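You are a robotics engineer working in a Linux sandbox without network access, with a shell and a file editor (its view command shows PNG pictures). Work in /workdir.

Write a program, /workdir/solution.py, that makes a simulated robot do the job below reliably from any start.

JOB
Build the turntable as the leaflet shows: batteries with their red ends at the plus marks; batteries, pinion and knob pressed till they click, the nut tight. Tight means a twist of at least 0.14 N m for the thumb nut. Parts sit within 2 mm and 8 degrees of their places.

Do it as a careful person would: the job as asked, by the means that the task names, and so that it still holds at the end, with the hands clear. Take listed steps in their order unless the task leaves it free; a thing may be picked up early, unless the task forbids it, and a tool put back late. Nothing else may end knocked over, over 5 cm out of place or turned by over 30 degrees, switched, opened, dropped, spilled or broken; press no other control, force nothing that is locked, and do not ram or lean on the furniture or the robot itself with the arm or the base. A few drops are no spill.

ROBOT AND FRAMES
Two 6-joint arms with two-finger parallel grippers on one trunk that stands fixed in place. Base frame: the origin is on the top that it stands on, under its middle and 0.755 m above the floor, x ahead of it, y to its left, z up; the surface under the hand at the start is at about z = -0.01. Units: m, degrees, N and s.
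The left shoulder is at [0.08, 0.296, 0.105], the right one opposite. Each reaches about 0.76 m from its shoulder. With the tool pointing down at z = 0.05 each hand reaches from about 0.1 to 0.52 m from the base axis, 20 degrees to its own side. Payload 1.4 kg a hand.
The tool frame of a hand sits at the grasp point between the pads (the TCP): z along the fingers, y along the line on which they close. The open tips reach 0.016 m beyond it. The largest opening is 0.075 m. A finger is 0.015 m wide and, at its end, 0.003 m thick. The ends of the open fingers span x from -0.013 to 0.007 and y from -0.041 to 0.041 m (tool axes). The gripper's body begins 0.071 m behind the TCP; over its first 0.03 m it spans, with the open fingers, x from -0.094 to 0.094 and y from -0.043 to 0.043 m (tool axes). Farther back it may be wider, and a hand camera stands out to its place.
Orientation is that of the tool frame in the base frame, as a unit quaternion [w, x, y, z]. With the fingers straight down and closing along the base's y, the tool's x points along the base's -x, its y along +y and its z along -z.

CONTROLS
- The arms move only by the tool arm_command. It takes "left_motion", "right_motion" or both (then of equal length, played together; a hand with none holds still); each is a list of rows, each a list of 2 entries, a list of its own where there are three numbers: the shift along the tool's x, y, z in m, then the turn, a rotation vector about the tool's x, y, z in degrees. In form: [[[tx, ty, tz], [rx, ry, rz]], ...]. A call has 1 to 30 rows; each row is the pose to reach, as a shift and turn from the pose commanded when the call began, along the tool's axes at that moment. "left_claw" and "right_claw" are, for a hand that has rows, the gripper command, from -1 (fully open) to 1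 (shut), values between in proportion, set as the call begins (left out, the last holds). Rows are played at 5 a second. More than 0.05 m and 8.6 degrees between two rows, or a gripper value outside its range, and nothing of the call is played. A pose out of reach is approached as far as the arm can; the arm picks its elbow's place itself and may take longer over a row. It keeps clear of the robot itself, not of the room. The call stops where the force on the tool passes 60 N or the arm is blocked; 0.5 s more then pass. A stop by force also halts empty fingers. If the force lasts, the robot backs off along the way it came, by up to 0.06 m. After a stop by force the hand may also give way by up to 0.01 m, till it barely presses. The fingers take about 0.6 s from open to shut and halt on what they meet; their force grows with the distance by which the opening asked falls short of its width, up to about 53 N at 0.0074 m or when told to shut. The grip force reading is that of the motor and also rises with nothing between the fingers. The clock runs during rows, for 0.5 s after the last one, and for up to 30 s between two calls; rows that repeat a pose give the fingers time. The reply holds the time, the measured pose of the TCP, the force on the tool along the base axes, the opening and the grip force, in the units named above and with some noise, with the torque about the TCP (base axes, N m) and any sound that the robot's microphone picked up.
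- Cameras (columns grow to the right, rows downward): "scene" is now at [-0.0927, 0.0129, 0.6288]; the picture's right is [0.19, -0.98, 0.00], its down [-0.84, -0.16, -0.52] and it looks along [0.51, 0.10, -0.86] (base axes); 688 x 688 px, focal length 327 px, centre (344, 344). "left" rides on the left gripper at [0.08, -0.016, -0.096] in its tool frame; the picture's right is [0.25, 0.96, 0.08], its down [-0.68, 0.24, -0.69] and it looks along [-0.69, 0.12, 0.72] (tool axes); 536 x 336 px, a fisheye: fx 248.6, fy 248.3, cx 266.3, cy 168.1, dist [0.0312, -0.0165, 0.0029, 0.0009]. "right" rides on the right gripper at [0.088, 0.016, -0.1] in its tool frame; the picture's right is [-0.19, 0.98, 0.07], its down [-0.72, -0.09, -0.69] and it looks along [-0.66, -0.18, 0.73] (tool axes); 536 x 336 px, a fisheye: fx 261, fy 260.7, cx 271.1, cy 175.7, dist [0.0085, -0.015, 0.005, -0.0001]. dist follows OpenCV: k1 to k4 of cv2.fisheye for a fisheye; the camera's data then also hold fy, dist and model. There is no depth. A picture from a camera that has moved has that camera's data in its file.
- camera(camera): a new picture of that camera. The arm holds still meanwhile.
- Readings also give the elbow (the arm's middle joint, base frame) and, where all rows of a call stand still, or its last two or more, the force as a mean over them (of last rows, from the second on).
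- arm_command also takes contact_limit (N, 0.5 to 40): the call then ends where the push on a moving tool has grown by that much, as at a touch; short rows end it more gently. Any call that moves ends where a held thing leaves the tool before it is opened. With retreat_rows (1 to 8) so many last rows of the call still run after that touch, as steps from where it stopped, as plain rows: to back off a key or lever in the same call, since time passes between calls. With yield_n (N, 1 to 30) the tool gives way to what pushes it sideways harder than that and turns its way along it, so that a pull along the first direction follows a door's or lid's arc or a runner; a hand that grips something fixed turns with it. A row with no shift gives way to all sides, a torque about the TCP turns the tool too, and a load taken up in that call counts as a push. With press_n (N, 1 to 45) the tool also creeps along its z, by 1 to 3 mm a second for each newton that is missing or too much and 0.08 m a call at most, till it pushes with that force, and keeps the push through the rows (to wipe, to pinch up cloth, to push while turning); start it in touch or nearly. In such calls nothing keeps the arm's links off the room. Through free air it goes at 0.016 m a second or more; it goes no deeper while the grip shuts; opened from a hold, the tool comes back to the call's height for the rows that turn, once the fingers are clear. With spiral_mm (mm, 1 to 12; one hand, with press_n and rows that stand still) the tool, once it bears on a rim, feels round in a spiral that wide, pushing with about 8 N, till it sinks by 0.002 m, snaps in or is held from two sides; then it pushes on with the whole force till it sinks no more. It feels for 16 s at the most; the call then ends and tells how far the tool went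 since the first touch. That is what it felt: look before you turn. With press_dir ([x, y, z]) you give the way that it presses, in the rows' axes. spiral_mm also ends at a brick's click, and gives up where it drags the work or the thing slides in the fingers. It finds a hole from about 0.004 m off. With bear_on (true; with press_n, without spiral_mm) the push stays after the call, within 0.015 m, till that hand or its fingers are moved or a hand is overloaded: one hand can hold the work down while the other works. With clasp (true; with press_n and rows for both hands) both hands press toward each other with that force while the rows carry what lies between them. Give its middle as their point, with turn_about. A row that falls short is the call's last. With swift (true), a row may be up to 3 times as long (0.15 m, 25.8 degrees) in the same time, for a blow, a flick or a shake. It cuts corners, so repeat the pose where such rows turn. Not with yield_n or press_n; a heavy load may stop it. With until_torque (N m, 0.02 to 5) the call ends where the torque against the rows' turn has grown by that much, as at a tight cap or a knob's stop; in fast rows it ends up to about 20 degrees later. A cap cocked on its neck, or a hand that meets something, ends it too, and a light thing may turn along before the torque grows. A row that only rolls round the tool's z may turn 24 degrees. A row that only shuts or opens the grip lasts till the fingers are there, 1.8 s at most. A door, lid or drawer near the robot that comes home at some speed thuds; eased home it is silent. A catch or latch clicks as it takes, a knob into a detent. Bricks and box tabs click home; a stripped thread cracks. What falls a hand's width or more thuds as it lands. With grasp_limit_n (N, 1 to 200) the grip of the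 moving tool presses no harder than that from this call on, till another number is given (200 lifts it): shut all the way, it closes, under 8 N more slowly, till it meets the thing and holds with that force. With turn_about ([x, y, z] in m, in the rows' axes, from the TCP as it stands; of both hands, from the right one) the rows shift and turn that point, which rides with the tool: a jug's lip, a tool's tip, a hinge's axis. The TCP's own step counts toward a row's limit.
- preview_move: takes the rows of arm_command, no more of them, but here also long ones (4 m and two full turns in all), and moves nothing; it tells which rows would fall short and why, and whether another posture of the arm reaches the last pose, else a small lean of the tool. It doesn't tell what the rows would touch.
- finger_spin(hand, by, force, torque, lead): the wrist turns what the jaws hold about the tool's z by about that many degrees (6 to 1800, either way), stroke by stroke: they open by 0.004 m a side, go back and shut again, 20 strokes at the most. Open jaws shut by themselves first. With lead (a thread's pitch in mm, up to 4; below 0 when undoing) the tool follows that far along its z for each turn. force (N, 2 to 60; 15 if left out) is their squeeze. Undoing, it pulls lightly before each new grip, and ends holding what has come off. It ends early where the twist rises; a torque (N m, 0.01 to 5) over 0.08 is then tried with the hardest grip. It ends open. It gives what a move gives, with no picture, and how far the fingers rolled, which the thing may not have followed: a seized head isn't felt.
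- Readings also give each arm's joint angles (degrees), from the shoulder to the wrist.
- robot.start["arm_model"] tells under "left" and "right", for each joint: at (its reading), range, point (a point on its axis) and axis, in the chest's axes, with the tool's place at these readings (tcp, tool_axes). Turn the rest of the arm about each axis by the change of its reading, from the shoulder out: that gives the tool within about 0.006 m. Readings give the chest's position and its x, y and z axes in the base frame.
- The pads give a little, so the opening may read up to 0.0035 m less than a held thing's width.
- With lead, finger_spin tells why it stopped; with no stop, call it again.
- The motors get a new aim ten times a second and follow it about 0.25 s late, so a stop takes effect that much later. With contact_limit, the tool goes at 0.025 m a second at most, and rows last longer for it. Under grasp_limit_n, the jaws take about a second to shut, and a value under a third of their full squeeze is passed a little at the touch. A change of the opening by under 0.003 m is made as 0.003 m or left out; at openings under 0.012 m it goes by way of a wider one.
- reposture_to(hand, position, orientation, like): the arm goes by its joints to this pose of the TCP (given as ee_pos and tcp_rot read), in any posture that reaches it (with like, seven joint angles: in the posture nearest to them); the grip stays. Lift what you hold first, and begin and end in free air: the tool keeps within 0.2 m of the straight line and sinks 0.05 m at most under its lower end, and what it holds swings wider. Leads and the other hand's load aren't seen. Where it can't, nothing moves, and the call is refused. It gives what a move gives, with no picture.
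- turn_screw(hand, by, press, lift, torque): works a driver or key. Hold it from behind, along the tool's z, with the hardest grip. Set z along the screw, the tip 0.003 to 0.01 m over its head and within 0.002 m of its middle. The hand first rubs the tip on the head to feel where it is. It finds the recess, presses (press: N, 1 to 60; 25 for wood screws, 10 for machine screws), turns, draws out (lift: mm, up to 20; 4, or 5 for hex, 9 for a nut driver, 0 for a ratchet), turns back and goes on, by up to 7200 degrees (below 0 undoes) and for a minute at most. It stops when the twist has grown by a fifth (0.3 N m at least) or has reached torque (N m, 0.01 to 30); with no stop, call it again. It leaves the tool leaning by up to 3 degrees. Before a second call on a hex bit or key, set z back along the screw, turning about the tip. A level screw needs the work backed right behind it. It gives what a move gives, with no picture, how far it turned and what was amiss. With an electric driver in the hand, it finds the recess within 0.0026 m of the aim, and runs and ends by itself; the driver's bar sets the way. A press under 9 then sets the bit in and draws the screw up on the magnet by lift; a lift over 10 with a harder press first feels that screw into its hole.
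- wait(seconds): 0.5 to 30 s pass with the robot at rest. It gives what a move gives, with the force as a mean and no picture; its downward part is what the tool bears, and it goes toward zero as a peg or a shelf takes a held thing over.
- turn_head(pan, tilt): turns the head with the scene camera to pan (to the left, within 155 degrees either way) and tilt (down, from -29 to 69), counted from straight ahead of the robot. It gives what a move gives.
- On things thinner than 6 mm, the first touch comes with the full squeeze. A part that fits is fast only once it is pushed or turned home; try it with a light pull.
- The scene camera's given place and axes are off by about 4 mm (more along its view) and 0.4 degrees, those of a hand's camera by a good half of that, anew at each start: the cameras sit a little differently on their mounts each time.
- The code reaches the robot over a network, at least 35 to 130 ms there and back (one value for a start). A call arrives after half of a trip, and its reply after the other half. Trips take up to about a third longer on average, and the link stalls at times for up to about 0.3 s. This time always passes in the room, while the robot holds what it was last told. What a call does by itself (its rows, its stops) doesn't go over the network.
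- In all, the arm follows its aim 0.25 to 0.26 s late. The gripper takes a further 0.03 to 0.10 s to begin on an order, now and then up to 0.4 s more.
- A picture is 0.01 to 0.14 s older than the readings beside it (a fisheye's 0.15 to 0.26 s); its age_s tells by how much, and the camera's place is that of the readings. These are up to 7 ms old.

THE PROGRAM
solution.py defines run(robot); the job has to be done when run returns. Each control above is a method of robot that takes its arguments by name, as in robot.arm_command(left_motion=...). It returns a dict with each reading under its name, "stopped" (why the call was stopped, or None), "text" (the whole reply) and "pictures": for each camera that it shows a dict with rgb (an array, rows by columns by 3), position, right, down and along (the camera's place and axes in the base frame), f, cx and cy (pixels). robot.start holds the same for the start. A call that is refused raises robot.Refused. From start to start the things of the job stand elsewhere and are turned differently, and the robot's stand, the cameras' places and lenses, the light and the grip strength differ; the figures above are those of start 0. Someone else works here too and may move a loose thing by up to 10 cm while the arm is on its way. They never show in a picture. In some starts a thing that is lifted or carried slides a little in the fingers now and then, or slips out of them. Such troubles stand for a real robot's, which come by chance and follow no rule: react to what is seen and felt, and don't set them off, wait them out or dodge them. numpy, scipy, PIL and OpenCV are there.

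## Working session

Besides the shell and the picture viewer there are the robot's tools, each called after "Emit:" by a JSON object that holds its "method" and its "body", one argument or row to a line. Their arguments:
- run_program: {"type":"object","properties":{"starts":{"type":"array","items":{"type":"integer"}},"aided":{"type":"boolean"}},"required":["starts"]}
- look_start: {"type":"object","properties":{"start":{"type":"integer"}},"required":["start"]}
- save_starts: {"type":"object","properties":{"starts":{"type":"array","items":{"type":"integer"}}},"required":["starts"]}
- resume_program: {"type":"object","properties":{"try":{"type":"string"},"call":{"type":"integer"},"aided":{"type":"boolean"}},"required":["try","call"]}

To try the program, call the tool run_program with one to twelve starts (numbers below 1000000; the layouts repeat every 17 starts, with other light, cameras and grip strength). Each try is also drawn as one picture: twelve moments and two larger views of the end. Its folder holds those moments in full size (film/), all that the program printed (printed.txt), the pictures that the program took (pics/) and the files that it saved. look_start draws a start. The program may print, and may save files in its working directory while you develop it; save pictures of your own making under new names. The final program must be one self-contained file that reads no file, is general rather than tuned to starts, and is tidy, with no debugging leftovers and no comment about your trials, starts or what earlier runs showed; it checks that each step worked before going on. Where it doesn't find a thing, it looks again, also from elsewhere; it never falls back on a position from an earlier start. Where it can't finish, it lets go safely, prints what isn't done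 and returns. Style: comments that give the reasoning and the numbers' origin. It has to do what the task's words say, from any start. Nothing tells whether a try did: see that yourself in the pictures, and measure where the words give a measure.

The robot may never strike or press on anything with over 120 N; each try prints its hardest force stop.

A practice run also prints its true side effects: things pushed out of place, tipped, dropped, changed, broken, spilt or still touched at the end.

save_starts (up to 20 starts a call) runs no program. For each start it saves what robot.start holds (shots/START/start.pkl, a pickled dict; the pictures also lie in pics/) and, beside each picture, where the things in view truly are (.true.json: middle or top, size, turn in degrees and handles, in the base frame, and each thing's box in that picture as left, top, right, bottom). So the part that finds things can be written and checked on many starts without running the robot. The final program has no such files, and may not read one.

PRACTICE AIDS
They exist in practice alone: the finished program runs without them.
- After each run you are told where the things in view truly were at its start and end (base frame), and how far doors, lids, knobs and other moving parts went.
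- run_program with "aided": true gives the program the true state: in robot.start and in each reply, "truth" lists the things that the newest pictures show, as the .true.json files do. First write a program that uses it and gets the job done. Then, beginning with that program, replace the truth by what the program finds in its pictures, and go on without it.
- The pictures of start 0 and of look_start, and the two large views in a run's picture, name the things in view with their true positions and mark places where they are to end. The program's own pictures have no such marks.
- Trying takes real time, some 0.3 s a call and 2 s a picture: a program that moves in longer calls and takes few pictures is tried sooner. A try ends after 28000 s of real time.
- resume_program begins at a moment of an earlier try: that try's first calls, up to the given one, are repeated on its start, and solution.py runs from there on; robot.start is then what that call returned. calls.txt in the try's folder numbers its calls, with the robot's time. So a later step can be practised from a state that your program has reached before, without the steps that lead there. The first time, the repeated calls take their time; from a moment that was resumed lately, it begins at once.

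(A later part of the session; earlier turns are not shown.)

```bash
cd /workdir && cat src/00_head* src/10_geom* src/25_models*
```

```text
"""Builds the display turntable."""
import contextlib
import functools
import heapq
import itertools

import cv2
import numpy as np
from scipy.optimize import least_squares
from scipy.spatial import ConvexHull, KDTree
from scipy.spatial.transform import Rotation

cv2.setNumThreads(1)

MM = 0.001
UP = np.array([0.0, 0.0, 1.0])


# ----------------------------------------------------------------------------
# Poses are 4 x 4 matrices; lengths are in m and angles in degrees.
# ----------------------------------------------------------------------------

def shift(x=0.0, y=0.0, z=0.0):
    pose = np.eye(4)
    pose[:3, 3] = x, y, z
    return pose


def turn(x=0.0, y=0.0, z=0.0):
    """The turn by the rotation vector (x, y, z)."""
    pose = np.eye(4)
    pose[:3, :3] = cv2.Rodrigues(np.radians([x, y, z], dtype=float))[0]
    return pose


def inverse(pose):
    out = np.eye(4)
    out[:3, :3] = pose[:3, :3].T
    out[:3, 3] = -pose[:3, 3] @ pose[:3, :3]
    return out


def apply(pose, points):
    return np.asarray(points) @ pose[:3, :3].T + pose[:3, 3]


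def placed(pose, position):
    """The same orientation at another position."""
    out = pose.copy()
    out[:3, 3] = position
    return out


def about(point, rotation):
    """The rotation, made about a point instead of the origin."""
    return placed(rotation, point - apply(rotation, point))


def nudged(pose, step):
    """The pose shifted by step[:3] (mm) and turned by step[3:], in its own axes."""
    return pose @ placed(turn(*step[3:]), np.asarray(step[:3]) * MM)


def difference(pose, other):
    """The step for nudged() that leads from pose to other."""
    step = inverse(pose) @ other
    return np.r_[step[:3, 3] / MM, Rotation.from_matrix(step[:3, :3]).as_rotvec(degrees=True)]


def length(vectors):
    return np.sqrt(np.einsum("...i,...i", vectors, vectors))


def unit(vectors):
    return vectors / np.maximum(length(vectors), 1e-12)[..., None]


def heading(vector):
    return np.degrees(np.arctan2(vector[1], vector[0]))


def angle_between(a, b):
    return np.degrees(np.arctan2(length(np.cross(a, b)), np.dot(a, b)))


def swing(a, b):
    """The shortest turn that takes direction a to direction b."""
    axis = np.cross(a, b)
    if length(axis) < 1e-9:
        axis = np.cross(a, [0.6, 0.8, 0.0])
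    return turn(*unit(axis) * angle_between(a, b))


def wobble(deviations, pose):
    """The covariance of a step of this pose, if the outer frame takes steps with these standard deviations."""
    moves = np.array([100 * difference(pose, nudged(np.eye(4), step / 100) @ pose) for step in np.diag(deviations)])
    return moves.T @ moves


def spread(xy, z, tilt, spin, pose=np.eye(4), centre=(0, 0, 0)):
    """The same for steps along the outer axes, with the turns made about a point of the pose."""
    return wobble([xy, xy, z, tilt, tilt, spin], shift(*-apply(pose, centre)) @ pose)


# ----------------------------------------------------------------------------
# The kit and the hand. Sizes (mm) and colours are measured from close-up pictures.
# ----------------------------------------------------------------------------

WHITE, STEEL, BLACK = (0.8, 0.8, 0.8), (0.5, 0.5, 0.5), (0.15, 0.15, 0.16)
RED, YELLOW, BLUE = (0.74, 0.22, 0.2), (0.8, 0.62, 0.15), (0.22, 0.38, 0.72)
WOOD, BOARD_BLUE = (0.6, 0.45, 0.28), (0.47, 0.53, 0.62)
GREEN, BRASS, DARK_BRASS = (0.24, 0.5, 0.33), (0.62, 0.45, 0.12), (0.38, 0.26, 0.06)

# The housing's frame lies on its underside, below the spindle; the knob is at -x, -y.
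FLOOR = 7
BAYS = (-26, -52, -78)
SOCKETS = ((66, 62), (66, -62), (-66, -62), (-66, 62))
MOTOR_AT, BLUE_AT, YELLOW_AT, KNOB_AT = (32.42, 50.63), (45.92, 27.25), (36, 0), (-84, -89)


def housing_solids(plus_sides=()):
    """The empty housing. plus_sides tells for each bay on which side in y its plus mark is."""
    solids = [box((-95, 95), (-100, 100), (0, FLOOR), WHITE, outlined=False),
              Tube(14.9, FLOOR, 15.5, BLACK, MOTOR_AT, bore=12.45),
              Tube(4.7, FLOOR, 29.3, BLUE, BLUE_AT), Tube(2, 29.3, 44, STEEL, BLUE_AT, outlined=False),
              Tube(4.7, FLOOR, 36, YELLOW, YELLOW_AT), Tube(2, 36, 51, STEEL, YELLOW_AT, outlined=False),
              Tube(6.65, FLOOR, 45.4, RED), Tube(3, 45.4, 86, STEEL, outlined=False),
              Tube(11.1, FLOOR, 42.7, WHITE, KNOB_AT), Tube(3, 42.7, 52, STEEL, KNOB_AT, outlined=False)]
    solids += [Tube(11, FLOOR, 22.2, WHITE, at, bore=8.65) for at in SOCKETS]
    for side in (-1, 1):
        solids += [box((97.1 * side, 100 * side), (-95, 95), (4, 40.5), WHITE),
                   box((-90, 90), (102.1 * side, 105 * side), (4, 40.5), WHITE)]
    for x, plus in itertools.zip_longest(BAYS, plus_sides):
        solids.append(box((x - 5, x + 5), (-26, 26), (FLOOR, 9.9), BLACK))
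        for side in (-1, 1):
            solids.append(box((x - 8.6, x + 8.6), (26.1 * side, 29.3 * side), (FLOOR, 22.1),
                              RED if side == plus else BLACK))
            solids += [box((x + 7.9 * jaw, x + 10.5 * jaw), (14.3 * side, 19.8 * side), (FLOOR, 17.8), BLACK)
                       for jaw in (-1, 1)]
    return solids


def platter_solids(z=0.0):
    return [Tube(97.6, z, z + 4.8, BLACK), Tube(16.1, z + 4.8, z + 22, BLACK, lid=STEEL)]


OPEN = 75  # the fingers' widest opening


def finger_solids(width):
    """The fingers at this opening (mm) and their rail, in the tool frame."""
    solids = [box((-94, 7), (-48, 48), (-100, -60), BLACK, outlined=False)]
    for side in (-1, 1):
        tip, middle, root, back = (
            [(x, side * (width / 2 + y), z) for x in (x_min, 7.3) for y in (inner, outer)]
            for z, x_min, inner, outer in ((14.5, -5.1, -0.2, 2.5), (-12.1, -28.2, 0.6, 7.25),
                                           (-48, -60.5, 3, 22.1), (-60, -94, 0, 25)))
        solids += [Block(tip + middle, BLACK), Block(middle + root, BLACK),
                   Block(root + back, BLACK, outlined=False)]
    return solids


class Kind:
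    """A kind of part. Its frame lies in its underside, with z along its axis.

    It is gripped where it is this wide, with the fingertips at most `depth` below its top.
    """

    def __init__(self, name, solids, width=0, top=0, depth=0):
        self.name, self.solids = name, solids
        self.width, self.top, self.depth = width, top, depth
        self.skin = np.vstack([solid.skin(4 * MM) for solid in solids])
        self.radius, self.height = length(self.skin[:, :2]).max(), self.skin[:, 2].max()
        self.middle = UP * self.height / 2
        self.reach = length(self.skin - self.middle).max()
        self.rolls = self.height > 1.2 * self.radius  # it can lie on its side


HOUSING = Kind("housing", housing_solids())
BATTERY = Kind("battery", [Tube(6.9, 0, 34.2, GREEN), Tube(6.9, 34.2, 48.8, RED)], 14, 50, 25)
MOTOR = Kind("motor", [Tube(12, 0, 20.7, (0.45, 0.35, 0.25), lid=(0.7, 0.7, 0.75)), Tube(3.9, 20.7, 22.3, BRASS),
                       Tube(1, 22.3, 32, STEEL, outlined=False)], 24, 20.7, 8)
PINION = Kind("pinion", [Tube(7.1, 0, 11.8, DARK_BRASS, bore=1.5, lid=BRASS)], 13, 12, 9)
BLUE_GEAR = Kind("blue gear", [Tube(20.4, 0, 4, BLUE), Tube(8, 4, 14, BLUE, bore=2)], 16, 14, 8)
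YELLOW_GEAR = Kind("yellow gear", [Tube(21.8, 0, 4, YELLOW), Tube(8, 4, 14, YELLOW, bore=2)], 16, 14, 8)
RED_GEAR = Kind("red gear", [Tube(28.9, 0, 3.5, RED), Tube(11, 3.5, 8, RED), box((-7, 7), (-7, 7), (8, 17.5), RED),
                             Tube(3, 17.5, 17.55, (0.15, 0.03, 0.03))], 14, 17.5, 6.5)
POST = Kind("ball post", [Tube(7.85, 0, 39.7, BLACK), Tube(4.25, 39.7, 44, STEEL)], 16, 39.7, 16)
PLATTER = Kind("platter", platter_solids(), 32, 22, 14)
KNOB = Kind("speed knob", [Tube(10.1, 1, 15, BLACK)], 20, 16, 11)
NUT = Kind("thumb nut", [Tube(14.1, 0.8, 14.2, DARK_BRASS, lid=BRASS)], 28, 15, 10)


class Seat:
    """Where a part belongs in the housing (mm). Its foot, a point of its own frame, has to find the
    seat at the height `entry`, and may have to pass over the spindle's tip at `approach` before that."""

    def __init__(self, kind, at, height, entry, clicks=False, approach=0, posture=np.eye(4), foot=(0, 0, 0)):
        self.kind, self.clicks, self.foot = kind, clicks, np.array(foot) * MM
        self.place, self.entry, self.approach = np.r_[at, height], entry, max(entry, approach)
        self.headroom = self.approach + 21 - height  # for the strokes with which the seat is sought
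        self.pose = shift(*self.place * MM) @ posture @ shift(*-self.foot)


def leaflet_steps(plus_sides):
    """The seats in the leaflet's order. A battery's z points to its red end."""
    return [*(Seat(BATTERY, (x, 0), 16.9, 29, clicks=True, posture=turn(x=-90 * plus), foot=(0, 0, 25))
              for x, plus in zip(BAYS, plus_sides)),
            Seat(MOTOR, MOTOR_AT, 6, 15.5), Seat(PINION, MOTOR_AT, 29, 38, clicks=True),
            Seat(BLUE_GEAR, BLUE_AT, 29.3, 44.6), Seat(YELLOW_GEAR, YELLOW_AT, 36, 51.5),
            Seat(RED_GEAR, (0, 0), 45.4, 86), *(Seat(POST, at, 6.2, 22.2) for at in SOCKETS),
            Seat(PLATTER, (0, 0), 52.3, 63, approach=86), Seat(KNOB, KNOB_AT, 42, 54, clicks=True),
            Seat(NUT, (0, 0), 75.5, 86)]


# The kit lies on a blue board with a notch, low wooden holders and the leaflet's stand. The
# board's frame lies in the middle of its top. The room's walls begin just beyond its edges.
BOARD = Kind("board", [*(Tube(15, 0, 9, WOOD, (-136.3, y), bore=9) for y in (203, 270, 337, 404)),
                       *(box((x - 2.5, x + 2.5), (-316.5, -292.5), (0, 5), WOOD)
                         for x in (113.4, 94.4, 52.4, 33.4, -9.6, -28.6))])
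BOARD_THICKNESS, TABLE_EDGE, BACK_WALL, SIDE_WALLS = 9, -380, 183, 603
LEAFLET_FOOT = (-19, 153)
LEAFLET = np.array([(LEAFLET_FOOT[0] + 0.57 * z, LEAFLET_FOOT[1] + y, z)
                    for y in range(0, 431, 10) for z in range(0, 271, 10)]) * MM
# The robot's feet, in the base frame.
FEET = Kind("feet", [Tube(55, -10, 40, BLACK),
                     *(box((17, 104), (190 * side, 405 * side), (-10, 0), BLACK) for side in (-1, 1)),
                     *(box((24, 96), (198 * side, 398 * side), (0, 20), BLACK) for side in (-1, 1)),
                     *(Tube(35, 20, 60, BLACK, (60, 299 * side)) for side in (-1, 1))])


def board_covers(x, y):
    return (x > -175) & (abs(y) < 579) & ~((x < 74) & (-264 < y) & (y < -73))
```

```bash
cd /workdir && cat src/20_solids* src/30_picture*
```

```text
# ----------------------------------------------------------------------------
# Solid models: tubes and convex blocks that can be ray-cast and outlined.
# ----------------------------------------------------------------------------

class Tube:
    """An upright cylinder, hollow if it has a bore. Sizes are given in mm. A lid is of bright metal."""

    def __init__(self, radius, bottom, top, colour, at=(0, 0), bore=0, lid=None, outlined=True):
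        self.radius, self.bore = radius * MM, bore * MM
        self.bottom, self.top = bottom * MM, top * MM
        self.centre = np.array([at[0], at[1], 0]) * MM
        self.low = self.centre + np.array([-radius, -radius, bottom]) * MM
        self.high = self.centre + np.array([radius, radius, top]) * MM
        self.outlined, self.mirrors = outlined, lid is not None
        # The light comes from above: walls are dimmer than tops, bores dimmer still.
        colour = np.array(colour, float)
        self.shades = np.array([0.8 * colour, colour if lid is None else lid, 0.55 * colour])

    def cast(self, eye, rays):
        """Distance to the first hit along each ray (inf for none) and the colour there."""
        eye = eye - self.centre
        a = np.maximum(rays[:, 0] ** 2 + rays[:, 1] ** 2, 1e-12)
        b = rays[:, :2] @ eye[:2]
        c = eye[:2] @ eye[:2]
        hits = np.full((3, len(rays)), np.inf)
        for face, radius, root in ((0, self.radius, -1), (2, self.bore, 1)):
            if radius:
                square = b * b - a * (c - radius ** 2)
                t = (root * np.sqrt(np.maximum(square, 0)) - b) / a
                z = eye[2] + t * rays[:, 2]
                good = (square > 0) & (t > 0) & (z > self.bottom) & (z < self.top)
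                hits[face, good] = t[good]
        if not self.bottom < eye[2] < self.top:
            t = (np.clip(eye[2], self.bottom, self.top) - eye[2]) / (rays[:, 2] + 1e-12)
            square = c + t * (2 * b + t * a)
            good = (t > 0) & (square < self.radius ** 2) & (square >= self.bore ** 2)
            hits[1, good] = t[good]
        return hits.min(0), self.shades[hits.argmin(0)]

    def outline(self, eye, spacing):
        """Points and tangents along the rims and the two silhouette lines."""
        points, tangents = [], []
        for radius in filter(None, (self.radius, self.bore)):
            ring = circle(6.3 * radius / spacing)
            for z in (self.bottom, self.top):
                points.append(self.centre + radius * ring + z * UP)
                tangents.append(np.cross(UP, ring))
        toward = (eye - self.centre)[:2]
        if length(toward) > 1.05 * self.radius:
            heights = self.bottom + fractions(self.top - self.bottom, spacing) * (self.top - self.bottom)
            for side in (-1, 1):
                at = np.arctan2(toward[1], toward[0]) + side * np.arccos(self.radius / length(toward))
                foot = self.centre + self.radius * np.array([np.cos(at), np.sin(at), 0])
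                points.append(foot + heights[:, None] * UP)
                tangents.append(np.tile(UP, (len(heights), 1)))
        return np.vstack(points), np.vstack(tangents)

    def skin(self, spacing):
        """Points all over the wall and the two ends."""
        rings = [(self.radius, z) for z in steps(self.bottom, self.top, spacing)]
        rings += [(r, z) for r in steps(self.bore, self.radius, spacing)[:-1] for z in (self.bottom, self.top)]
        return np.vstack([self.centre + r * circle(6.3 * r / spacing) + z * UP for r, z in rings])


class Block:
    """The convex hull of some corners, given in mm."""

    def __init__(self, corners, colour, outlined=True):
        self.corners = np.array(corners, float) * MM
        self.low, self.high = self.corners.min(0), self.corners.max(0)
        self.outlined, self.mirrors = outlined, False
        hull = ConvexHull(self.corners)
        self.planes = np.unique(hull.equations.round(7), axis=0)
        self.shades = np.outer(np.where(self.planes[:, 2] > 0.9, 1.0, 0.8), colour)
        # The bounding box's planes keep distances from coming out far too small beyond sharp edges.
        self.bounds = np.r_[self.planes, np.c_[np.eye(3), -self.high], np.c_[-np.eye(3), self.low]]
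        # Creases of under 20 degrees make no edge in a picture.
        self.edges = {tuple(sorted(set(hull.simplices[i]) & set(hull.simplices[j])))
                      for i, others in enumerate(hull.neighbors) for j in others
                      if hull.equations[i, :3] @ hull.equations[j, :3] < 0.94}

    def cast(self, eye, rays):
        rate = self.planes[:, :3] @ rays.T + 1e-12
        t = -(self.planes[:, :3] @ eye + self.planes[:, 3])[:, None] / rate
        entries = np.where(rate < 0, t, -np.inf)
        enter, leave = entries.max(0), np.where(rate > 0, t, np.inf).min(0)
        return np.where((enter < leave) & (enter > 0), enter, np.inf), self.shades[entries.argmax(0)]

    def outline(self, eye, spacing):
        points, tangents = [], []
        for i, j in sorted(self.edges):
            along = self.corners[j] - self.corners[i]
            points.append(self.corners[i] + fractions(length(along), spacing)[:, None] * along)
            tangents.append(np.tile(unit(along), (len(points[-1]), 1)))
        return np.vstack(points), np.vstack(tangents)

    def distance(self, points):
        """How far points lie outside (below 0 inside); too small rather than too large."""
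        return (self.bounds[:, :3] @ points.T + self.bounds[:, 3:]).max(0)

    def least_distance(self, points, cap):
        """The distance of the nearest of many points, if that is under the cap."""
        return self.distance(points).min(initial=cap)

    def skin(self, spacing):
        """Points all over the bounding box."""
        ticks = [steps(low, high, spacing) for low, high in zip(self.low, self.high)]
        points = np.array(list(itertools.product(*ticks)))
        return points[self.distance(points) > -1e-5]


def circle(count):
    around = np.linspace(0, 2 * np.pi, max(8, int(count)), endpoint=False)
    return np.c_[np.cos(around), np.sin(around), 0 * around]


def steps(low, high, spacing):
    return np.linspace(low, high, int(np.ceil((high - low) / spacing)) + 1)


def fractions(span, spacing):
    count = max(1, int(span / spacing))
    return (np.arange(count) + 0.5) / count


def box(xs, ys, zs, colour, outlined=True):
    return Block(list(itertools.product(xs, ys, zs)), colour, outlined)


def cast_rays(bodies, eye, rays):
    """Distance and colour (nan for none) of the first hit on a list of (solids, pose)."""
    depth, colours = np.full(len(rays), np.inf), np.full((len(rays), 3), np.nan)
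    axis = unit(rays.sum(0))
    fan = np.arccos((rays @ axis).min(initial=1))
    for solids, pose in bodies:
        local_eye, local_rays = apply(inverse(pose), eye), rays @ pose[:3, :3]
        # Solids whose bounding ball lies outside the fan of rays are skipped.
        low, high = np.array([(solid.low, solid.high) for solid in solids]).swapaxes(0, 1)
        toward = (low + high) / 2 - local_eye
        off_axis = np.arccos(np.clip(unit(toward) @ (axis @ pose[:3, :3]), -1, 1))
        in_fan = length(toward) * np.sin(np.clip(off_axis - fan, 0, np.pi / 2)) < length(high - low) / 2
        for solid in itertools.compress(solids, in_fan):
            distance, colour = solid.cast(local_eye, local_rays)
            nearer = distance < depth
            depth[nearer], colours[nearer] = distance[nearer], colour[nearer]
    return depth, colours


# ----------------------------------------------------------------------------
# Pictures, and fitting a solid model to the edges in them.
# ----------------------------------------------------------------------------

def likeness(colours, wanted, hue_spread=0.3, shade_spread=0.6):
    """From 1 for the same colour down to 0. The spreads are relative to the brightness."""
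    colours, wanted = np.maximum(colours, 0) + 0.06, np.float32(wanted) + np.full(3, 0.06, np.float32)
    seen, due = (each @ np.full((3, 1), 1 / 3, np.float32) for each in (colours, wanted))
    hue, shade = length(colours / seen - wanted / due), np.log(seen / due)[..., 0]
    return np.exp(-(shade / shade_spread) ** 2 - (hue / hue_spread) ** 2)


def edge_field(image):
    """Slopes as squared complex numbers: with its angle doubled, an edge is the same whichever side is brighter."""
    down, right = np.gradient(np.log(image + 0.1), axis=(0, 1))
    return ((right + 1j * down) ** 2).sum(-1)


class Picture:
    """A hand camera's picture with its lens, the camera's pose and the hand's (solids, pose)."""

    def __init__(self, data, pose, gains, hand):
        self.pose, self.eye, self.hand = pose, pose[:3, 3], hand
        self.smooth = cv2.GaussianBlur(np.float32(data["rgb"] * (gains / 255)), (0, 0), 0.7)
        self.focal = np.array([data["f"], data["fy"]])
        self.centre = np.array([data["cx"], data["cy"]])
        self.dist = np.r_[np.asarray(data["dist"])[::-1], 1.0]
        self.size = np.array(self.smooth.shape[1::-1])

    def pixels(self, points):
        points = (points - self.eye) @ self.pose[:3, :3]
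        off_axis = np.maximum(length(points[..., :2]), 1e-12)
        angle = np.arctan2(off_axis, points[..., 2])
        scale = angle * np.polyval(self.dist, angle * angle) / off_axis
        return points[..., :2] * scale[..., None] * self.focal + self.centre

    def rays(self, pixels):
        flat = (pixels - self.centre) / self.focal
        angle = radius = np.maximum(length(flat), 1e-12)
        for _ in range(5):
            angle = radius / np.polyval(self.dist, angle * angle)
        rays = np.concatenate([flat * (np.sin(angle) / radius)[..., None], np.cos(angle)[..., None]], -1)
        return rays @ self.pose[:3, :3].T

    def shows(self, pixels, margin=4):
        """Whether pixels lie in the frame and in the lens's image circle (radius 275 px)."""
        return (((pixels > margin) & (pixels < self.size - 1 - margin)).all(-1)
                & (length(pixels - self.centre) < 265 - margin))

    def clear(self):
        """An image that is 1 where the room shows, and 0 on and near the fingers."""
        pixels = np.mgrid[2:self.size[0]:4, 2:self.size[1]:4].T
        depth, _ = cast_rays([self.hand], self.eye, self.rays(pixels).reshape(-1, 3))
        clear = np.isinf(depth).reshape(pixels.shape[:2]) & self.shows(pixels, 0)
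        return cv2.resize(cv2.erode(np.float32(clear), None, borderValue=0), self.size)

    def standing_out(self):
        """An image that is near 1 where the colour differs from that of its surroundings."""
        small = np.uint8(255 * self.smooth[2::4, 2::4].clip(0, 1))
        return 1 - likeness(self.smooth, cv2.resize(cv2.medianBlur(small, 25), self.size) / np.float32(255), 0.2, 0.35)

    def roundness(self, radius):
        """An image that is high where edges run round a pixel at about this radius (px), whatever the colours."""
        edges = edge_field(self.smooth)
        edges /= abs(edges) + 0.02 ** 2
        y, x = np.mgrid[:2 * int(1.5 * radius) + 1, :2 * int(1.5 * radius) + 1] - int(1.5 * radius)
        ring = np.exp(-(6 * np.hypot(x, y) / radius - 6) ** 2 + 2j * np.arctan2(y, x))
        score = (cv2.filter2D(edges.real, -1, ring.real) + cv2.filter2D(edges.imag, -1, ring.imag)) / abs(ring).sum()
        return cv2.dilate(score.clip(0) ** 2, np.ones((7, 7)))

    def sample(self, pixels, image=None):
        """The image at a two-dimensional array of pixels."""
        return cv2.remap(self.smooth if image is None else image, pixels.astype(np.float32), None,
                         cv2.INTER_CUBIC, borderMode=cv2.BORDER_REPLICATE)

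    def colours_at(self, points):
        return self.sample(self.pixels(points)[None])[0]

    def sees(self, points):
        """Whether points lie in the frame, clear of the fingers."""
        return self.sample(self.pixels(points)[None], self.clear)[0] > 0.5


class Outline:
    """The visible edges of a body in a picture, with the colours expected on either side."""

    def __init__(self, picture, solids, pose, others=(), step_px=3.0):
        self.picture = picture
        eye = apply(inverse(pose), picture.eye)
        spacing = step_px * length(eye) / picture.focal[0]
        parts = [(*solid.outline(eye, spacing), solid.mirrors) for solid in solids if solid.outlined]
        points, tangents = (np.vstack([part[k] for part in parts]) for k in (0, 1))
        mirrors = np.concatenate([np.full(len(part[0]), part[2]) for part in parts])
        pixels = picture.pixels(apply(pose, points))
        along = picture.pixels(apply(pose, points + 0.1 * MM * tangents)) - pixels
        normals = unit(along)[:, ::-1] * [1, -1]
        keep = picture.shows(pixels)
        points, pixels, normals, mirrors = points[keep], pixels[keep], normals[keep], mirrors[keep]

        # Rays just beside the edge tell whether it is hidden. Rays 2.2 px off tell
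        # whether another edge lies so near that the blur would merge the two.
        offsets = np.array([-2.2, -0.2, 0.2, 2.2])
        rays = picture.rays(pixels + offsets[:, None, None] * normals)
        depth, colours = cast_rays([(solids, pose), *others], picture.eye, rays.reshape(-1, 3))
        depth, colours = depth.reshape(4, -1), colours.reshape(4, -1, 3)
        behind = np.minimum(depth[1], depth[2]) - length(apply(pose, points) - picture.eye)
        known = np.nan_to_num(colours, nan=5.0)
        changes = np.diff(known, axis=0)
        sizes = np.minimum(length(changes), 0.7)
        alike = (changes * changes[1]).sum(-1) > 0
        clutter = (sizes * np.where(alike, 2.0, 0.7))[[0, 2]].max(0)
        # A ray that grazes a steep wall meets it some millimetres before the edge.
        keep = (behind > -8 * MM) & (sizes[1] > 0.15) & (clutter < sizes[1])
        self.points, self.pixels, self.normals = points[keep], pixels[keep], normals[keep]
        colours[:, mirrors] = np.nan  # bright metal may mirror anything from the dark hand to the lamp
        self.before, self.after = colours[1, keep], colours[2, keep]

    def strengths(self, reach):
        """How strongly the colour changes as expected, every half pixel along each normal."""
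        offsets = np.arange(-reach - 2, reach + 2.25, 0.5)
        strip = self.picture.sample(self.pixels[:, None] + offsets[:, None] * self.normals[:, None])
        # Where the model doesn't know the background, the picture supplies it.
        before = np.where(np.isnan(self.before[:, None]), strip[:, :-8], self.before[:, None])
        after = np.where(np.isnan(self.after[:, None]), strip[:, 8:], self.after[:, None])
        slope = strip[:, 5:-3] - strip[:, 3:-5]
        agreement = (unit(slope) * unit(after - before)).sum(-1)
        return offsets[4:-4], length(slope) * np.clip(0.5 + agreement, 0, 1)

    def matches(self, reach):
        """The three strongest edges across each point: their offsets in px and strengths."""
        offsets, strength = self.strengths(reach)
        left, middle, right = strength[:, :-2], strength[:, 1:-1], strength[:, 2:]
        peaks = np.where((middle > left) & (middle >= right), middle, 0)
        fine = offsets[1:-1] + 0.25 * (right - left) / np.maximum(2 * middle - left - right, 1e-6)
        best = np.argsort(-peaks, axis=1)[:, :3]
        return np.take_along_axis(fine, best, 1), np.take_along_axis(peaks, best, 1)

    def best_slide(self, reach, blur):
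        """The shift, within reach px, that lays the outline on the strongest edges."""
        pixels = self.pixels.round().astype(int)
        low, high = pixels.min(0), pixels.max(0)
        crop = self.picture.sample(np.mgrid[low[0] - reach:high[0] + reach + 1, low[1] - reach:high[1] + reach + 1].T)
        down, right = np.gradient(cv2.GaussianBlur(crop, (0, 0), blur) * blur, axis=(0, 1))
        score = np.zeros((2 * reach + 1, 2 * reach + 1))
        for (u, v), normal, change in zip(pixels - low, self.normals, self.after - self.before):
            window = np.s_[v:v + 2 * reach + 1, u:u + 2 * reach + 1]
            slope = normal[0] * right[window] + normal[1] * down[window]
            score += np.tanh((length(slope) if np.isnan(change[0]) else slope @ change) / 0.08)
        return np.array(np.unravel_index(score.argmax(), score.shape))[::-1] - reach

    def moves(self, pose):
        """How far each point lies along its normal when the body has this pose (px)."""
        return ((self.picture.pixels(apply(pose, self.points)) - self.pixels) * self.normals).sum(1)

    def jacobian(self, pose):
        here = self.moves(pose)
        return np.array([(self.moves(nudged(pose, 0.01 * axis)) - here) / 0.01 for axis in np.eye(6)]).T


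class Fit:
    """A body's pose, fitted to the edges of one picture.

    doubt is the covariance of a pose (mm and degrees, as in nudged). support is
    the share of the outline's points that lie on an edge, and count their number.
    weakest is that share for the worst direction: a long shadow has sides, but no ends.
    """

    def __init__(self, picture, solids, guess, doubt, others=(), reaches=(8, 4, 2.5), start=None):
        self.pose = guess if start is None else start
        self.support, self.weakest, self.count, self.doubt = 0.0, 0.0, 0, doubt
        prior = np.linalg.inv(doubt)
        for reach in reaches:
            outline = Outline(picture, solids, self.pose, others)
            if len(outline.points) < 8:
                return
            found, strength = outline.matches(reach)
            # Slopes under 0.015 a pixel are grain; from 0.06 on an edge counts in full.
            trust = np.clip((strength - 0.015) / 0.045, 0, 1) * strength / (strength[:, :1] + 1e-6)
            jacobian = outline.jacobian(self.pose)
            rows = np.arange(len(found))
            for scale in np.geomspace(reach / 2, max(0.5, reach / 6), 5):
                errors = found - outline.moves(self.pose)[:, None]
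                likely = trust / (1 + (errors / scale) ** 2) ** 2
                error, weight = errors[rows, likely.argmax(1)], likely.max(1)
                # Neighbouring points err together, so each counts as if 2 * scale px off.
                weighted = jacobian.T * weight / (2 * scale) ** 2
                self.doubt = np.linalg.inv(weighted @ jacobian + prior)
                pull = weighted @ error + prior @ difference(self.pose, guess)
                self.pose = nudged(self.pose, self.doubt @ pull)
        on_edge = (trust * (abs(found - outline.moves(self.pose)[:, None]) < 1.0)).max(1)
        facing = (outline.normals @ circle(8)[:4, :2].T) ** 2 + 1e-6
        self.count, self.support = len(found), (on_edge > 0.15).mean()
        self.weakest = (on_edge @ facing / facing.sum(0)).min()


def slid(picture, solids, pose, others, reach, blur=1.4):
    """A coarse fit: the pose swung about the camera till the outline meets edges."""
    outline = Outline(picture, solids, pose, others, step_px=4.0)
    if len(outline.points) < 8:
        return pose
    middle = np.median(outline.pixels, axis=0)
    before, after = picture.rays(middle), picture.rays(middle + outline.best_slide(reach, blur))
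    return about(picture.eye, swing(before, after)) @ pose
```

```bash
cd /workdir && cat src/40_linkage* src/50_room* src/55_space*
```

```text
# ----------------------------------------------------------------------------
# The arm's links, and the errors between its readings and where it truly is.
# ----------------------------------------------------------------------------

DOWN = turn(y=180)  # fingers straight down, closing along the base's y

# Link sizes as robot.start["arm_model"] gives them. The TCP lies 44 mm off the last axis.
UPPER_ARM = np.array([0, 0, 0.264])
FOREARM = np.array([0.245, 0, 0.060])
WRIST = np.array([0, 0, -0.074])
HAND = np.array([0.044, 0, 0.1662])
SHOULDER = np.array([0.02, 0, 0])
STIFFNESS = np.array([80, 80, 80, 10, 10, 10])  # N m per radian, measured by pressing on the table


class Linkage:
    """Kinematics of one arm. Joint angles are counted alike for both arms: the first,
    fifth and sixth from straight ahead, the others as the robot reads them."""

    # What may be wrong: six joint zeros (degrees), the sag of four joints (degrees per N m), the
    # hand's seat (mm, degrees) and the foot's place (mm). Means and spreads are measured by camera.
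    USUAL = np.r_[0, -0.9, 0, 0, 0, 0, 0.08, 0.05, 0.55, 0.1, 0, 0, -1.5, np.zeros(6)]
    SPREAD = np.r_[0.6, 0.7, 0.7, 2.2, 1.6, 2.5, 0.05, 0.07, 0.2, 0.5, 0.6, 0.6, 1.2, 0.25, 0.25, 0.25, 12, 6, 4]

    def __init__(self, side):
        self.base = np.array([0.06, 0.3 if side == "left" else -0.3, 0.105])
        self.errors = self.USUAL.copy()

    def frames(self, q):
        """Poses of the shoulder, the elbow, the wrist and the tool."""
        shoulder = shift(*self.base) @ turn(z=q[0]) @ shift(*SHOULDER)
        elbow = shoulder @ turn(y=q[1]) @ shift(*UPPER_ARM)
        wrist = elbow @ turn(y=q[2] - 90) @ shift(*FOREARM) @ turn(y=q[3] - 90)
        tool = wrist @ shift(*WRIST) @ turn(x=q[4]) @ turn(z=q[5]) @ DOWN @ shift(*HAND)
        return shoulder, elbow, wrist, tool

    def joints(self, tool):
        """The joint angles for a tool pose; out of reach, the elbow comes out straight."""
        centre = apply(tool, -HAND) - self.base
        swivel = heading(centre)
        back = turn(z=-swivel)
        m = (back @ tool @ DOWN)[:3, :3]
        pitch, roll, spin = np.degrees([np.arctan2(m[0, 2], m[2, 2]), -np.arcsin(np.clip(m[1, 2], -1, 1)),
                                        np.arctan2(m[1, 0], m[1, 1])])
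        wrist = apply(back, centre) - apply(turn(y=pitch), WRIST) - SHOULDER
        a, b = length(UPPER_ARM), length(FOREARM)
        bend = np.arccos(np.clip((wrist @ wrist - a * a - b * b) / (2 * a * b), -1, 1))
        lift = np.degrees(np.arctan2(wrist[0], wrist[2]) - np.arctan2(b * np.sin(bend), a + b * np.cos(bend)))
        elbow = np.degrees(bend + np.arctan2(FOREARM[2], FOREARM[0]))
        return np.array([swivel, lift, elbow, pitch - lift - elbow + 180, roll, spin])

    def yaw(self, tool):
        """The heading of an upright hand, counted on beyond half a turn."""
        return self.joints(tool)[[0, 5]].sum()

    def bones(self, tool):
        """Points along the arm's column, its upper arm, its forearm and its hand."""
        corners = [self.base * [1, 1, 0], *(frame[:3, 3] for frame in self.frames(self.joints(tool)))]
        return [np.linspace(a, b, 9) for a, b in zip(corners, corners[1:])]

    def upright(self, swivel, reach, height, yaw=0.0):
        """A pose with the fingers straight down, in polar coordinates round the arm's column."""
        return shift(*self.base[:2], height) @ turn(z=swivel) @ shift(reach) @ turn(z=yaw) @ DOWN

    def sweep(self, start, end, pace=1.0):
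        """Poses along a straight line in joint space; at full pace 35 mm or 8 degrees apart."""
        first, last = self.joints(start), self.joints(end)
        quarters = [self.frames(q)[3] for q in np.linspace(first, last, 5)]
        moves = np.array([difference(a, b) for a, b in zip(quarters, quarters[1:])])
        count = int(4 / pace * max(length(moves[:, :3]).max() / 35, length(moves[:, 3:]).max() / 8)) + 1
        return [self.frames(q)[3] for q in np.linspace(first, last, count + 1)[1:]]

    def slips(self, q, errors):
        """By how much the true joint angles exceed the readings q."""
        shoulder, elbow, wrist, tool = self.frames(q)
        flat = inverse(shoulder)
        elbow_x, wrist_x = (flat @ elbow)[0, 3], (flat @ wrist)[0, 3]
        hand = apply(flat @ tool, [-0.04, 0, -0.11])
        # Torques of rough weights: 12 N at the elbow, 10 N each at the wrist and the hand.
        torques = np.array([12 * elbow_x + 10 * (wrist_x + hand[0]), 10 * (wrist_x + hand[0] - 2 * elbow_x),
                            10 * (hand[0] - wrist_x), -10 * hand[1]])
        return errors[:6] + np.r_[0, errors[6:10] * torques, 0]

    def true_pose(self, reading, errors=None):
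        errors = self.errors if errors is None else errors
        q = self.joints(reading)
        return shift(*errors[16:] * MM) @ nudged(self.frames(q + self.slips(q, errors))[3], errors[10:16])

    def oddity(self, errors):
        """How unusual such errors are, in standard deviations. Straight ahead of the
        shoulder, the readings are set to give the fingertips' place within about 2 mm."""
        home = placed(DOWN, self.base + [0.24, 0, -0.055])
        return np.r_[(errors - self.USUAL) / self.SPREAD, difference(home, self.true_pose(home, errors))[:3] / 2]

    def reading(self, true_pose):
        """The reading at which the tool truly has this pose."""
        q = self.joints(shift(*-self.errors[16:] * MM) @ true_pose @ inverse(nudged(np.eye(4), self.errors[10:16])))
        return self.frames(q - self.slips(q - self.slips(q, self.errors), self.errors))[3]

    def slack(self, true_pose):
        """Degrees left to the nearest joint limit; the elbow is also kept from straightening."""
        q = self.joints(shift(*-self.errors[16:] * MM) @ true_pose) - self.errors[:6]
        return min(*(q - (-145, -60, 28, -86.5, -86, -116)), *((145, 115, 165, 86.5, 86, 116) - q))

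    def raised(self, tool, height):
        """The pose this much (mm) higher. Far out, the hand has to lean outward to get there.
        Close to its column it has to move outward, as soon as the fingers are clear of a part."""
        outward = (tool[:3, 3] - self.base) * [1, 1, 0]
        escape = np.clip(0.115 - length(outward), 0, 0.7 * max(0, height - 15) * MM)
        pose, axis = shift(*escape * unit(outward) + height * MM * UP) @ tool, unit(np.cross(outward, UP))
        leaning = [about(pose[:3, 3], turn(*axis * lean)) @ pose for lean in range(0, 31)]
        return next((each for each in leaning if self.slack(each) > min(2, self.slack(tool) - 1)), pose)

    def pushing(self, aim, tool, point, force):
        """The command, instead of this aim, at which a blocked tool pushes its point with this force."""
        q = self.joints(tool)
        levers = [apply(self.frames(q + 0.01 * axis)[3], point) - apply(tool, point) for axis in np.eye(6)]
        return self.frames(self.joints(aim) + np.degrees(np.array(levers) / np.radians(0.01) @ force / STIFFNESS))[3]


# ----------------------------------------------------------------------------
# What is known of the room.
# ----------------------------------------------------------------------------

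class Trouble(Exception):
    """A step didn't work."""


class Missing(Trouble):
    """A part has to be looked for again."""

    def __init__(self, part, what="isn't where it was"):
        super().__init__(f"the {part.kind.name} {what}")
        self.part = part


class Part:
    """A part that has been seen."""

    def __init__(self, kind, pose):
        self.kind, self.pose = kind, pose
        self.seat = None  # its pose in the housing's frame, once it is built in

    @property
    def middle(self):
        return apply(self.pose, self.kind.middle)

    def spread(self, xy, z, tilt, spin):
        return spread(xy, z, tilt, spin, self.pose, self.kind.middle)


class Room:
    def __init__(self):
        self.board = Part(BOARD, np.eye(4))
        self.housing = None
        self.parts = [self.board, Part(FEET, np.eye(4))]  # the housing will be one of them, too
        self.missed = []  # places where a part was thought to be, and wasn't
        self.failed = []  # tool poses with which a part was to be picked up, and wasn't

    @property
    def level(self):
        return self.board.pose[2, 3]

    def on_board(self, points):
        """Points' x and y in the board's frame, in mm."""
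        return np.moveaxis(apply(inverse(self.board.pose), points), -1, 0)[:2] / MM

    def ground(self, points):
        """The height of the board or the bare table below these points."""
        return self.level - BOARD_THICKNESS * MM * ~board_covers(*self.on_board(points))

    def is_flat_under(self, part):
        return np.ptp(self.ground(part.middle + part.kind.reach * circle(12))) == 0

    def wall_gaps(self, points):
        x, y = self.on_board(points)
        return np.minimum(BACK_WALL - x, SIDE_WALLS - abs(y)) * MM

    def is_open(self, points):
        """Whether a part can lie there: on the table, within the walls, and not under the leaflet."""
        x, y = self.on_board(points)
        return (x > TABLE_EDGE) & (self.wall_gaps(points) > 0) & ((x < LEAFLET_FOOT[0]) | (y < LEAFLET_FOOT[1]))

    def place(self, part, pose):
        part.pose = pose
        for other in self.parts:
            if other.seat is not None:
                other.pose = self.housing.pose @ other.seat

    def loose(self, kind):
        return [part for part in self.parts if part.kind is kind and part.seat is None]

    def beside(self, part):
        """Solids and poses of the other parts, which may hide this one or stand behind it."""
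        return [(other.kind.solids, other.pose) for other in self.parts if other is not part
                and length(part.middle - other.middle) < part.kind.reach + other.kind.reach + 0.05]

    def points(self, without=None):
        """Points on everything that stands on the table."""
        return np.vstack([apply(self.board.pose, LEAFLET),
                          *(apply(part.pose, part.kind.skin) for part in self.parts if part is not without)])


# ----------------------------------------------------------------------------
# How much space an arm has, and free ways for it.
# ----------------------------------------------------------------------------

CRAMPED = 8  # from about this cost on, an arm is likely to touch something
ARM_RADIUS, ELBOW_RADIUS = 0.036, 0.06
MAST = np.vstack([np.linspace(0 * UP, 0.15 * UP, 6), np.linspace(0.15 * UP, (-0.12, 0, 0.6), 12)])
# The fifth joint's motor stands far out from the wrist, on the side away from the shoulder.
WRIST_MOTOR = Block([(x, 32 * y, 32 * z - 74) for x in (0, 104) for y, z, _ in circle(12)], BLACK)
# The gaps, as in Space.gaps, that a moving arm should keep: it trails and sags by up to a centimetre.
ROOMY = np.array([2, 0.02, 0.025, 0.018])


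@functools.cache
def hand_shell(width):
    """The hand's blocks at this opening, each with the gap (m) that it should keep."""
    rail, *fingers = finger_solids(width)
    camera = Block([(x, y, z) for y in (-42, 42) for x, z in
                    ((97, -83), (113, -100), (85, -130), (-10, -130), (-10, -105))], BLACK)
    wrist = Block([(30 * x - 44, 30 * y, z) for x, y, _ in circle(10) for z in (-200, -100)], BLACK)
    # The farther from the fingertips, the less exactly the hand is steered.
    return [*zip(fingers, np.array([0, 1, 3] * 2) * MM), (rail, 4 * MM), (camera, 4 * MM), (wrist, 12 * MM)]


def short(value, enough):
    """0 while the value is enough; 1 when it is down to nothing."""
    return np.maximum(0.0, 1 - value / np.asarray(enough)) ** 2


def cheapest(options, *more_costs, limit=np.inf):
    """The total cost and the best of some (cost, option). The further costs are slow functions
    of an option, so each is only reckoned for an option that still leads."""
    queue = sorted((cost, order, 0, option) for order, (cost, option) in enumerate(options))
    while queue and queue[0][0] < limit:
        cost, order, stage, option = heapq.heappop(queue)
        if stage == len(more_costs):
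            return cost, option
        heapq.heappush(queue, (cost + more_costs[stage](option), order, stage + 1, option))
    return np.inf, None


def shortest_path(legs, more_cost, limit=np.inf):
    """The cost and the nodes of the best path from node 0 to node 1. legs(node) gives (cost, next
    node); more_cost(node, next node) is slow, and only reckoned for a leg that is about to be used."""
    order, done = itertools.count(), set()
    queue = [(0, next(order), True, [0])]
    while queue and queue[0][0] < limit:
        cost, _, checked, path = heapq.heappop(queue)
        if path[-1] in done:
            continue
        if not checked:
            heapq.heappush(queue, (cost + more_cost(*path[-2:]), next(order), True, path))
        elif path[-1] == 1:
            return cost, path
        else:
            done.add(path[-1])
            for more, node in legs(path[-1]):
                heapq.heappush(queue, (cost + more, next(order), False, [*path, node]))
    return np.inf, []


class Space:
    """Rates poses of one hand, with things standing as they do now and the other arm at rest."""

    def __init__(self, arm, without=None):
        self.arm, self.links, self.room = arm, arm.links, arm.room
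        points = self.room.points(without or arm.held)
        self.tall, self.tree = points[points[:, 2] > 0.06], KDTree(points)
        self.columns = np.ascontiguousarray(np.c_[points, np.ones(len(points))].T, np.float32)
        self.trunk = np.vstack([MAST, *arm.other.links.bones(arm.other.rest)])

    def hand_gap(self, tool, *widths):
        """The hand's least gap to things and the table at these openings, beyond what its blocks should keep."""
        shell = [entry for width in widths for entry in hand_shell(round(width))]
        gaps = [apply(tool, block.corners)[:, 2].min() - self.room.level - keep for block, keep in shell if keep]
        # Only what lies within 0.04 m of the hand's bounding box is of interest.
        x, y, z = local = np.float32(inverse(tool)[:3]) @ self.columns
        local = local[:, (abs(x) < 0.15) & (abs(y) < 0.1) & (z < 0.055)].T
        return min(gaps + [block.least_distance(local, 0.04 + keep) - keep for block, keep in shell])

    def load_gap(self, kind, pose):
        """The least gap between a carried part and things, walls or the table."""
        skin = apply(pose, kind.skin[::1 + len(kind.skin) // 600])
        return min(self.tree.query(skin, distance_upper_bound=0.04)[0].min(), self.room.wall_gaps(skin).min(),
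                   skin[:, 2].min() - self.room.level)

    def arm_gaps(self, tool, width):
        """The gaps to the robot's own trunk, and from the arm's high parts to the room."""
        _, elbow, wrist, _ = self.links.frames(self.links.joints(tool))
        blocks = [(WRIST_MOTOR, wrist), *((block, tool) for block, _ in hand_shell(round(width)))]
        outermost = np.vstack([elbow[:3, 3] + ELBOW_RADIUS * circle(16),
                               *(apply(pose, block.corners) for block, pose in blocks)])
        # The other arm rests only about where it should, so it is given a wider berth.
        column, upper_arm, forearm, _ = self.links.bones(tool)
        trunk = [(np.r_[column, upper_arm], ARM_RADIUS), (self.trunk, ARM_RADIUS + 0.025)]
        return (min(length(forearm[:, None] - self.trunk).min() - ARM_RADIUS - ELBOW_RADIUS - 0.025,
                    *(block.distance(apply(inverse(pose), bones)).min() - radius
                      for block, pose in blocks for bones, radius in trunk)),
                min(WRIST_MOTOR.least_distance(apply(inverse(wrist), self.tall), 0.1),
                    self.room.wall_gaps(outermost).min()))

    def gaps(self, tool, width):
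        """Degrees left to a joint limit, the two gaps of the arm and that of the hand."""
        return np.array([self.links.slack(tool), *self.arm_gaps(tool, width), self.hand_gap(tool, width)])

    def cost(self, tool, *widths, enough=0.005, daring=0.0):
        """0 for a roomy pose, and more the more the gaps fall short. daring (m) is added to the trunk's gap."""
        slack = self.links.slack(tool)
        if slack < 0:
            return np.inf
        to_trunk, to_room = self.arm_gaps(tool, max(widths))
        cost = short(slack, 6) + CRAMPED * short([to_trunk + daring, to_room], 0.01 + enough) @ (1, 2)
        if cost < 4 * CRAMPED:
            cost += short(self.hand_gap(tool, *widths), (enough, 0.012)) @ (4, 0.5)
        return cost

    def refusal(self, tool):
        """The cost of a pose that the robot's own guard against meeting itself bars, or nearly. That
        guard works with other shapes, and steps in anywhere from 45 mm of this model's gap down."""
        if self.arm_gaps(tool, OPEN)[0] > 0.045:
            return 0
        return 4 * (not self.arm.reaches(tool, spare=9)) if self.arm.reaches(tool, spare=2) else np.inf


def waypoints(links, ends):
    """Poses by which a hand may get round things: above and beside its two ends, and half way
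    out from the shoulder, where there is room to turn the wrist."""
    poses = []
    for end in ends:
        inward = unit((links.base - end[:3, 3]) * [1, 1, 0])
        poses += [links.raised(shift(*inward * reach) @ end, rise)
                  for reach in (0, 0.06, -0.06) for rise in (25, 50, 80, 120)]
        for other, (reach, height) in itertools.product(ends, ((0.2, 0.15), (0.26, 0.15), (0.26, 0.09))):
            poses.append(links.upright(links.joints(end)[0], reach, height, links.joints(other)[5]))
    return poses


def free_way(arm, target, width, share):
    """The rows of the shortest way to the target that keeps this share of the roomy gaps, if there is one."""
    space, links, ends = Space(arm), arm.links, [arm.pose, target]

    def gaps(pose):
        found = space.gaps(pose, width)
        if arm.held:
            found[3] = min(found[3], space.load_gap(arm.held.kind, pose @ arm.grip))
        return found / ROOMY

    at_ends = [gaps(end) for end in ends]
    if links.slack(target) < -1:
        return []

    def is_free(pose):
        # Near a cramped end it is enough that the gaps grow, to the full over 100 mm.
        needed = [there + share * length(difference(end, pose)) / 100 - 0.15 for end, there in zip(ends, at_ends)]
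        return (gaps(pose) >= np.minimum(share, np.minimum(*needed))).all()

    nodes = ends + waypoints(links, ends)
    # The arm's big joints move the hand much farther than those of the wrist.
    joints = np.array([links.joints(node) for node in nodes]) * [1, 1, 1, 0.5, 0.5, 0.3]
    to_go = length(joints - joints[1])

    def detours(a):
        return zip(length(joints - joints[a]) + to_go - to_go[a] + 3, range(len(nodes)))

    def blocked(a, b):
        return 0 if all(map(is_free, links.sweep(nodes[a], nodes[b], pace=0.4)[::-1])) else np.inf

    _, path = shortest_path(detours, blocked)
    # The repeated row keeps the arm from cutting the corner.
    return [row for a, b in zip(path, path[1:]) for row in (*links.sweep(nodes[a], nodes[b]), nodes[b])]
```

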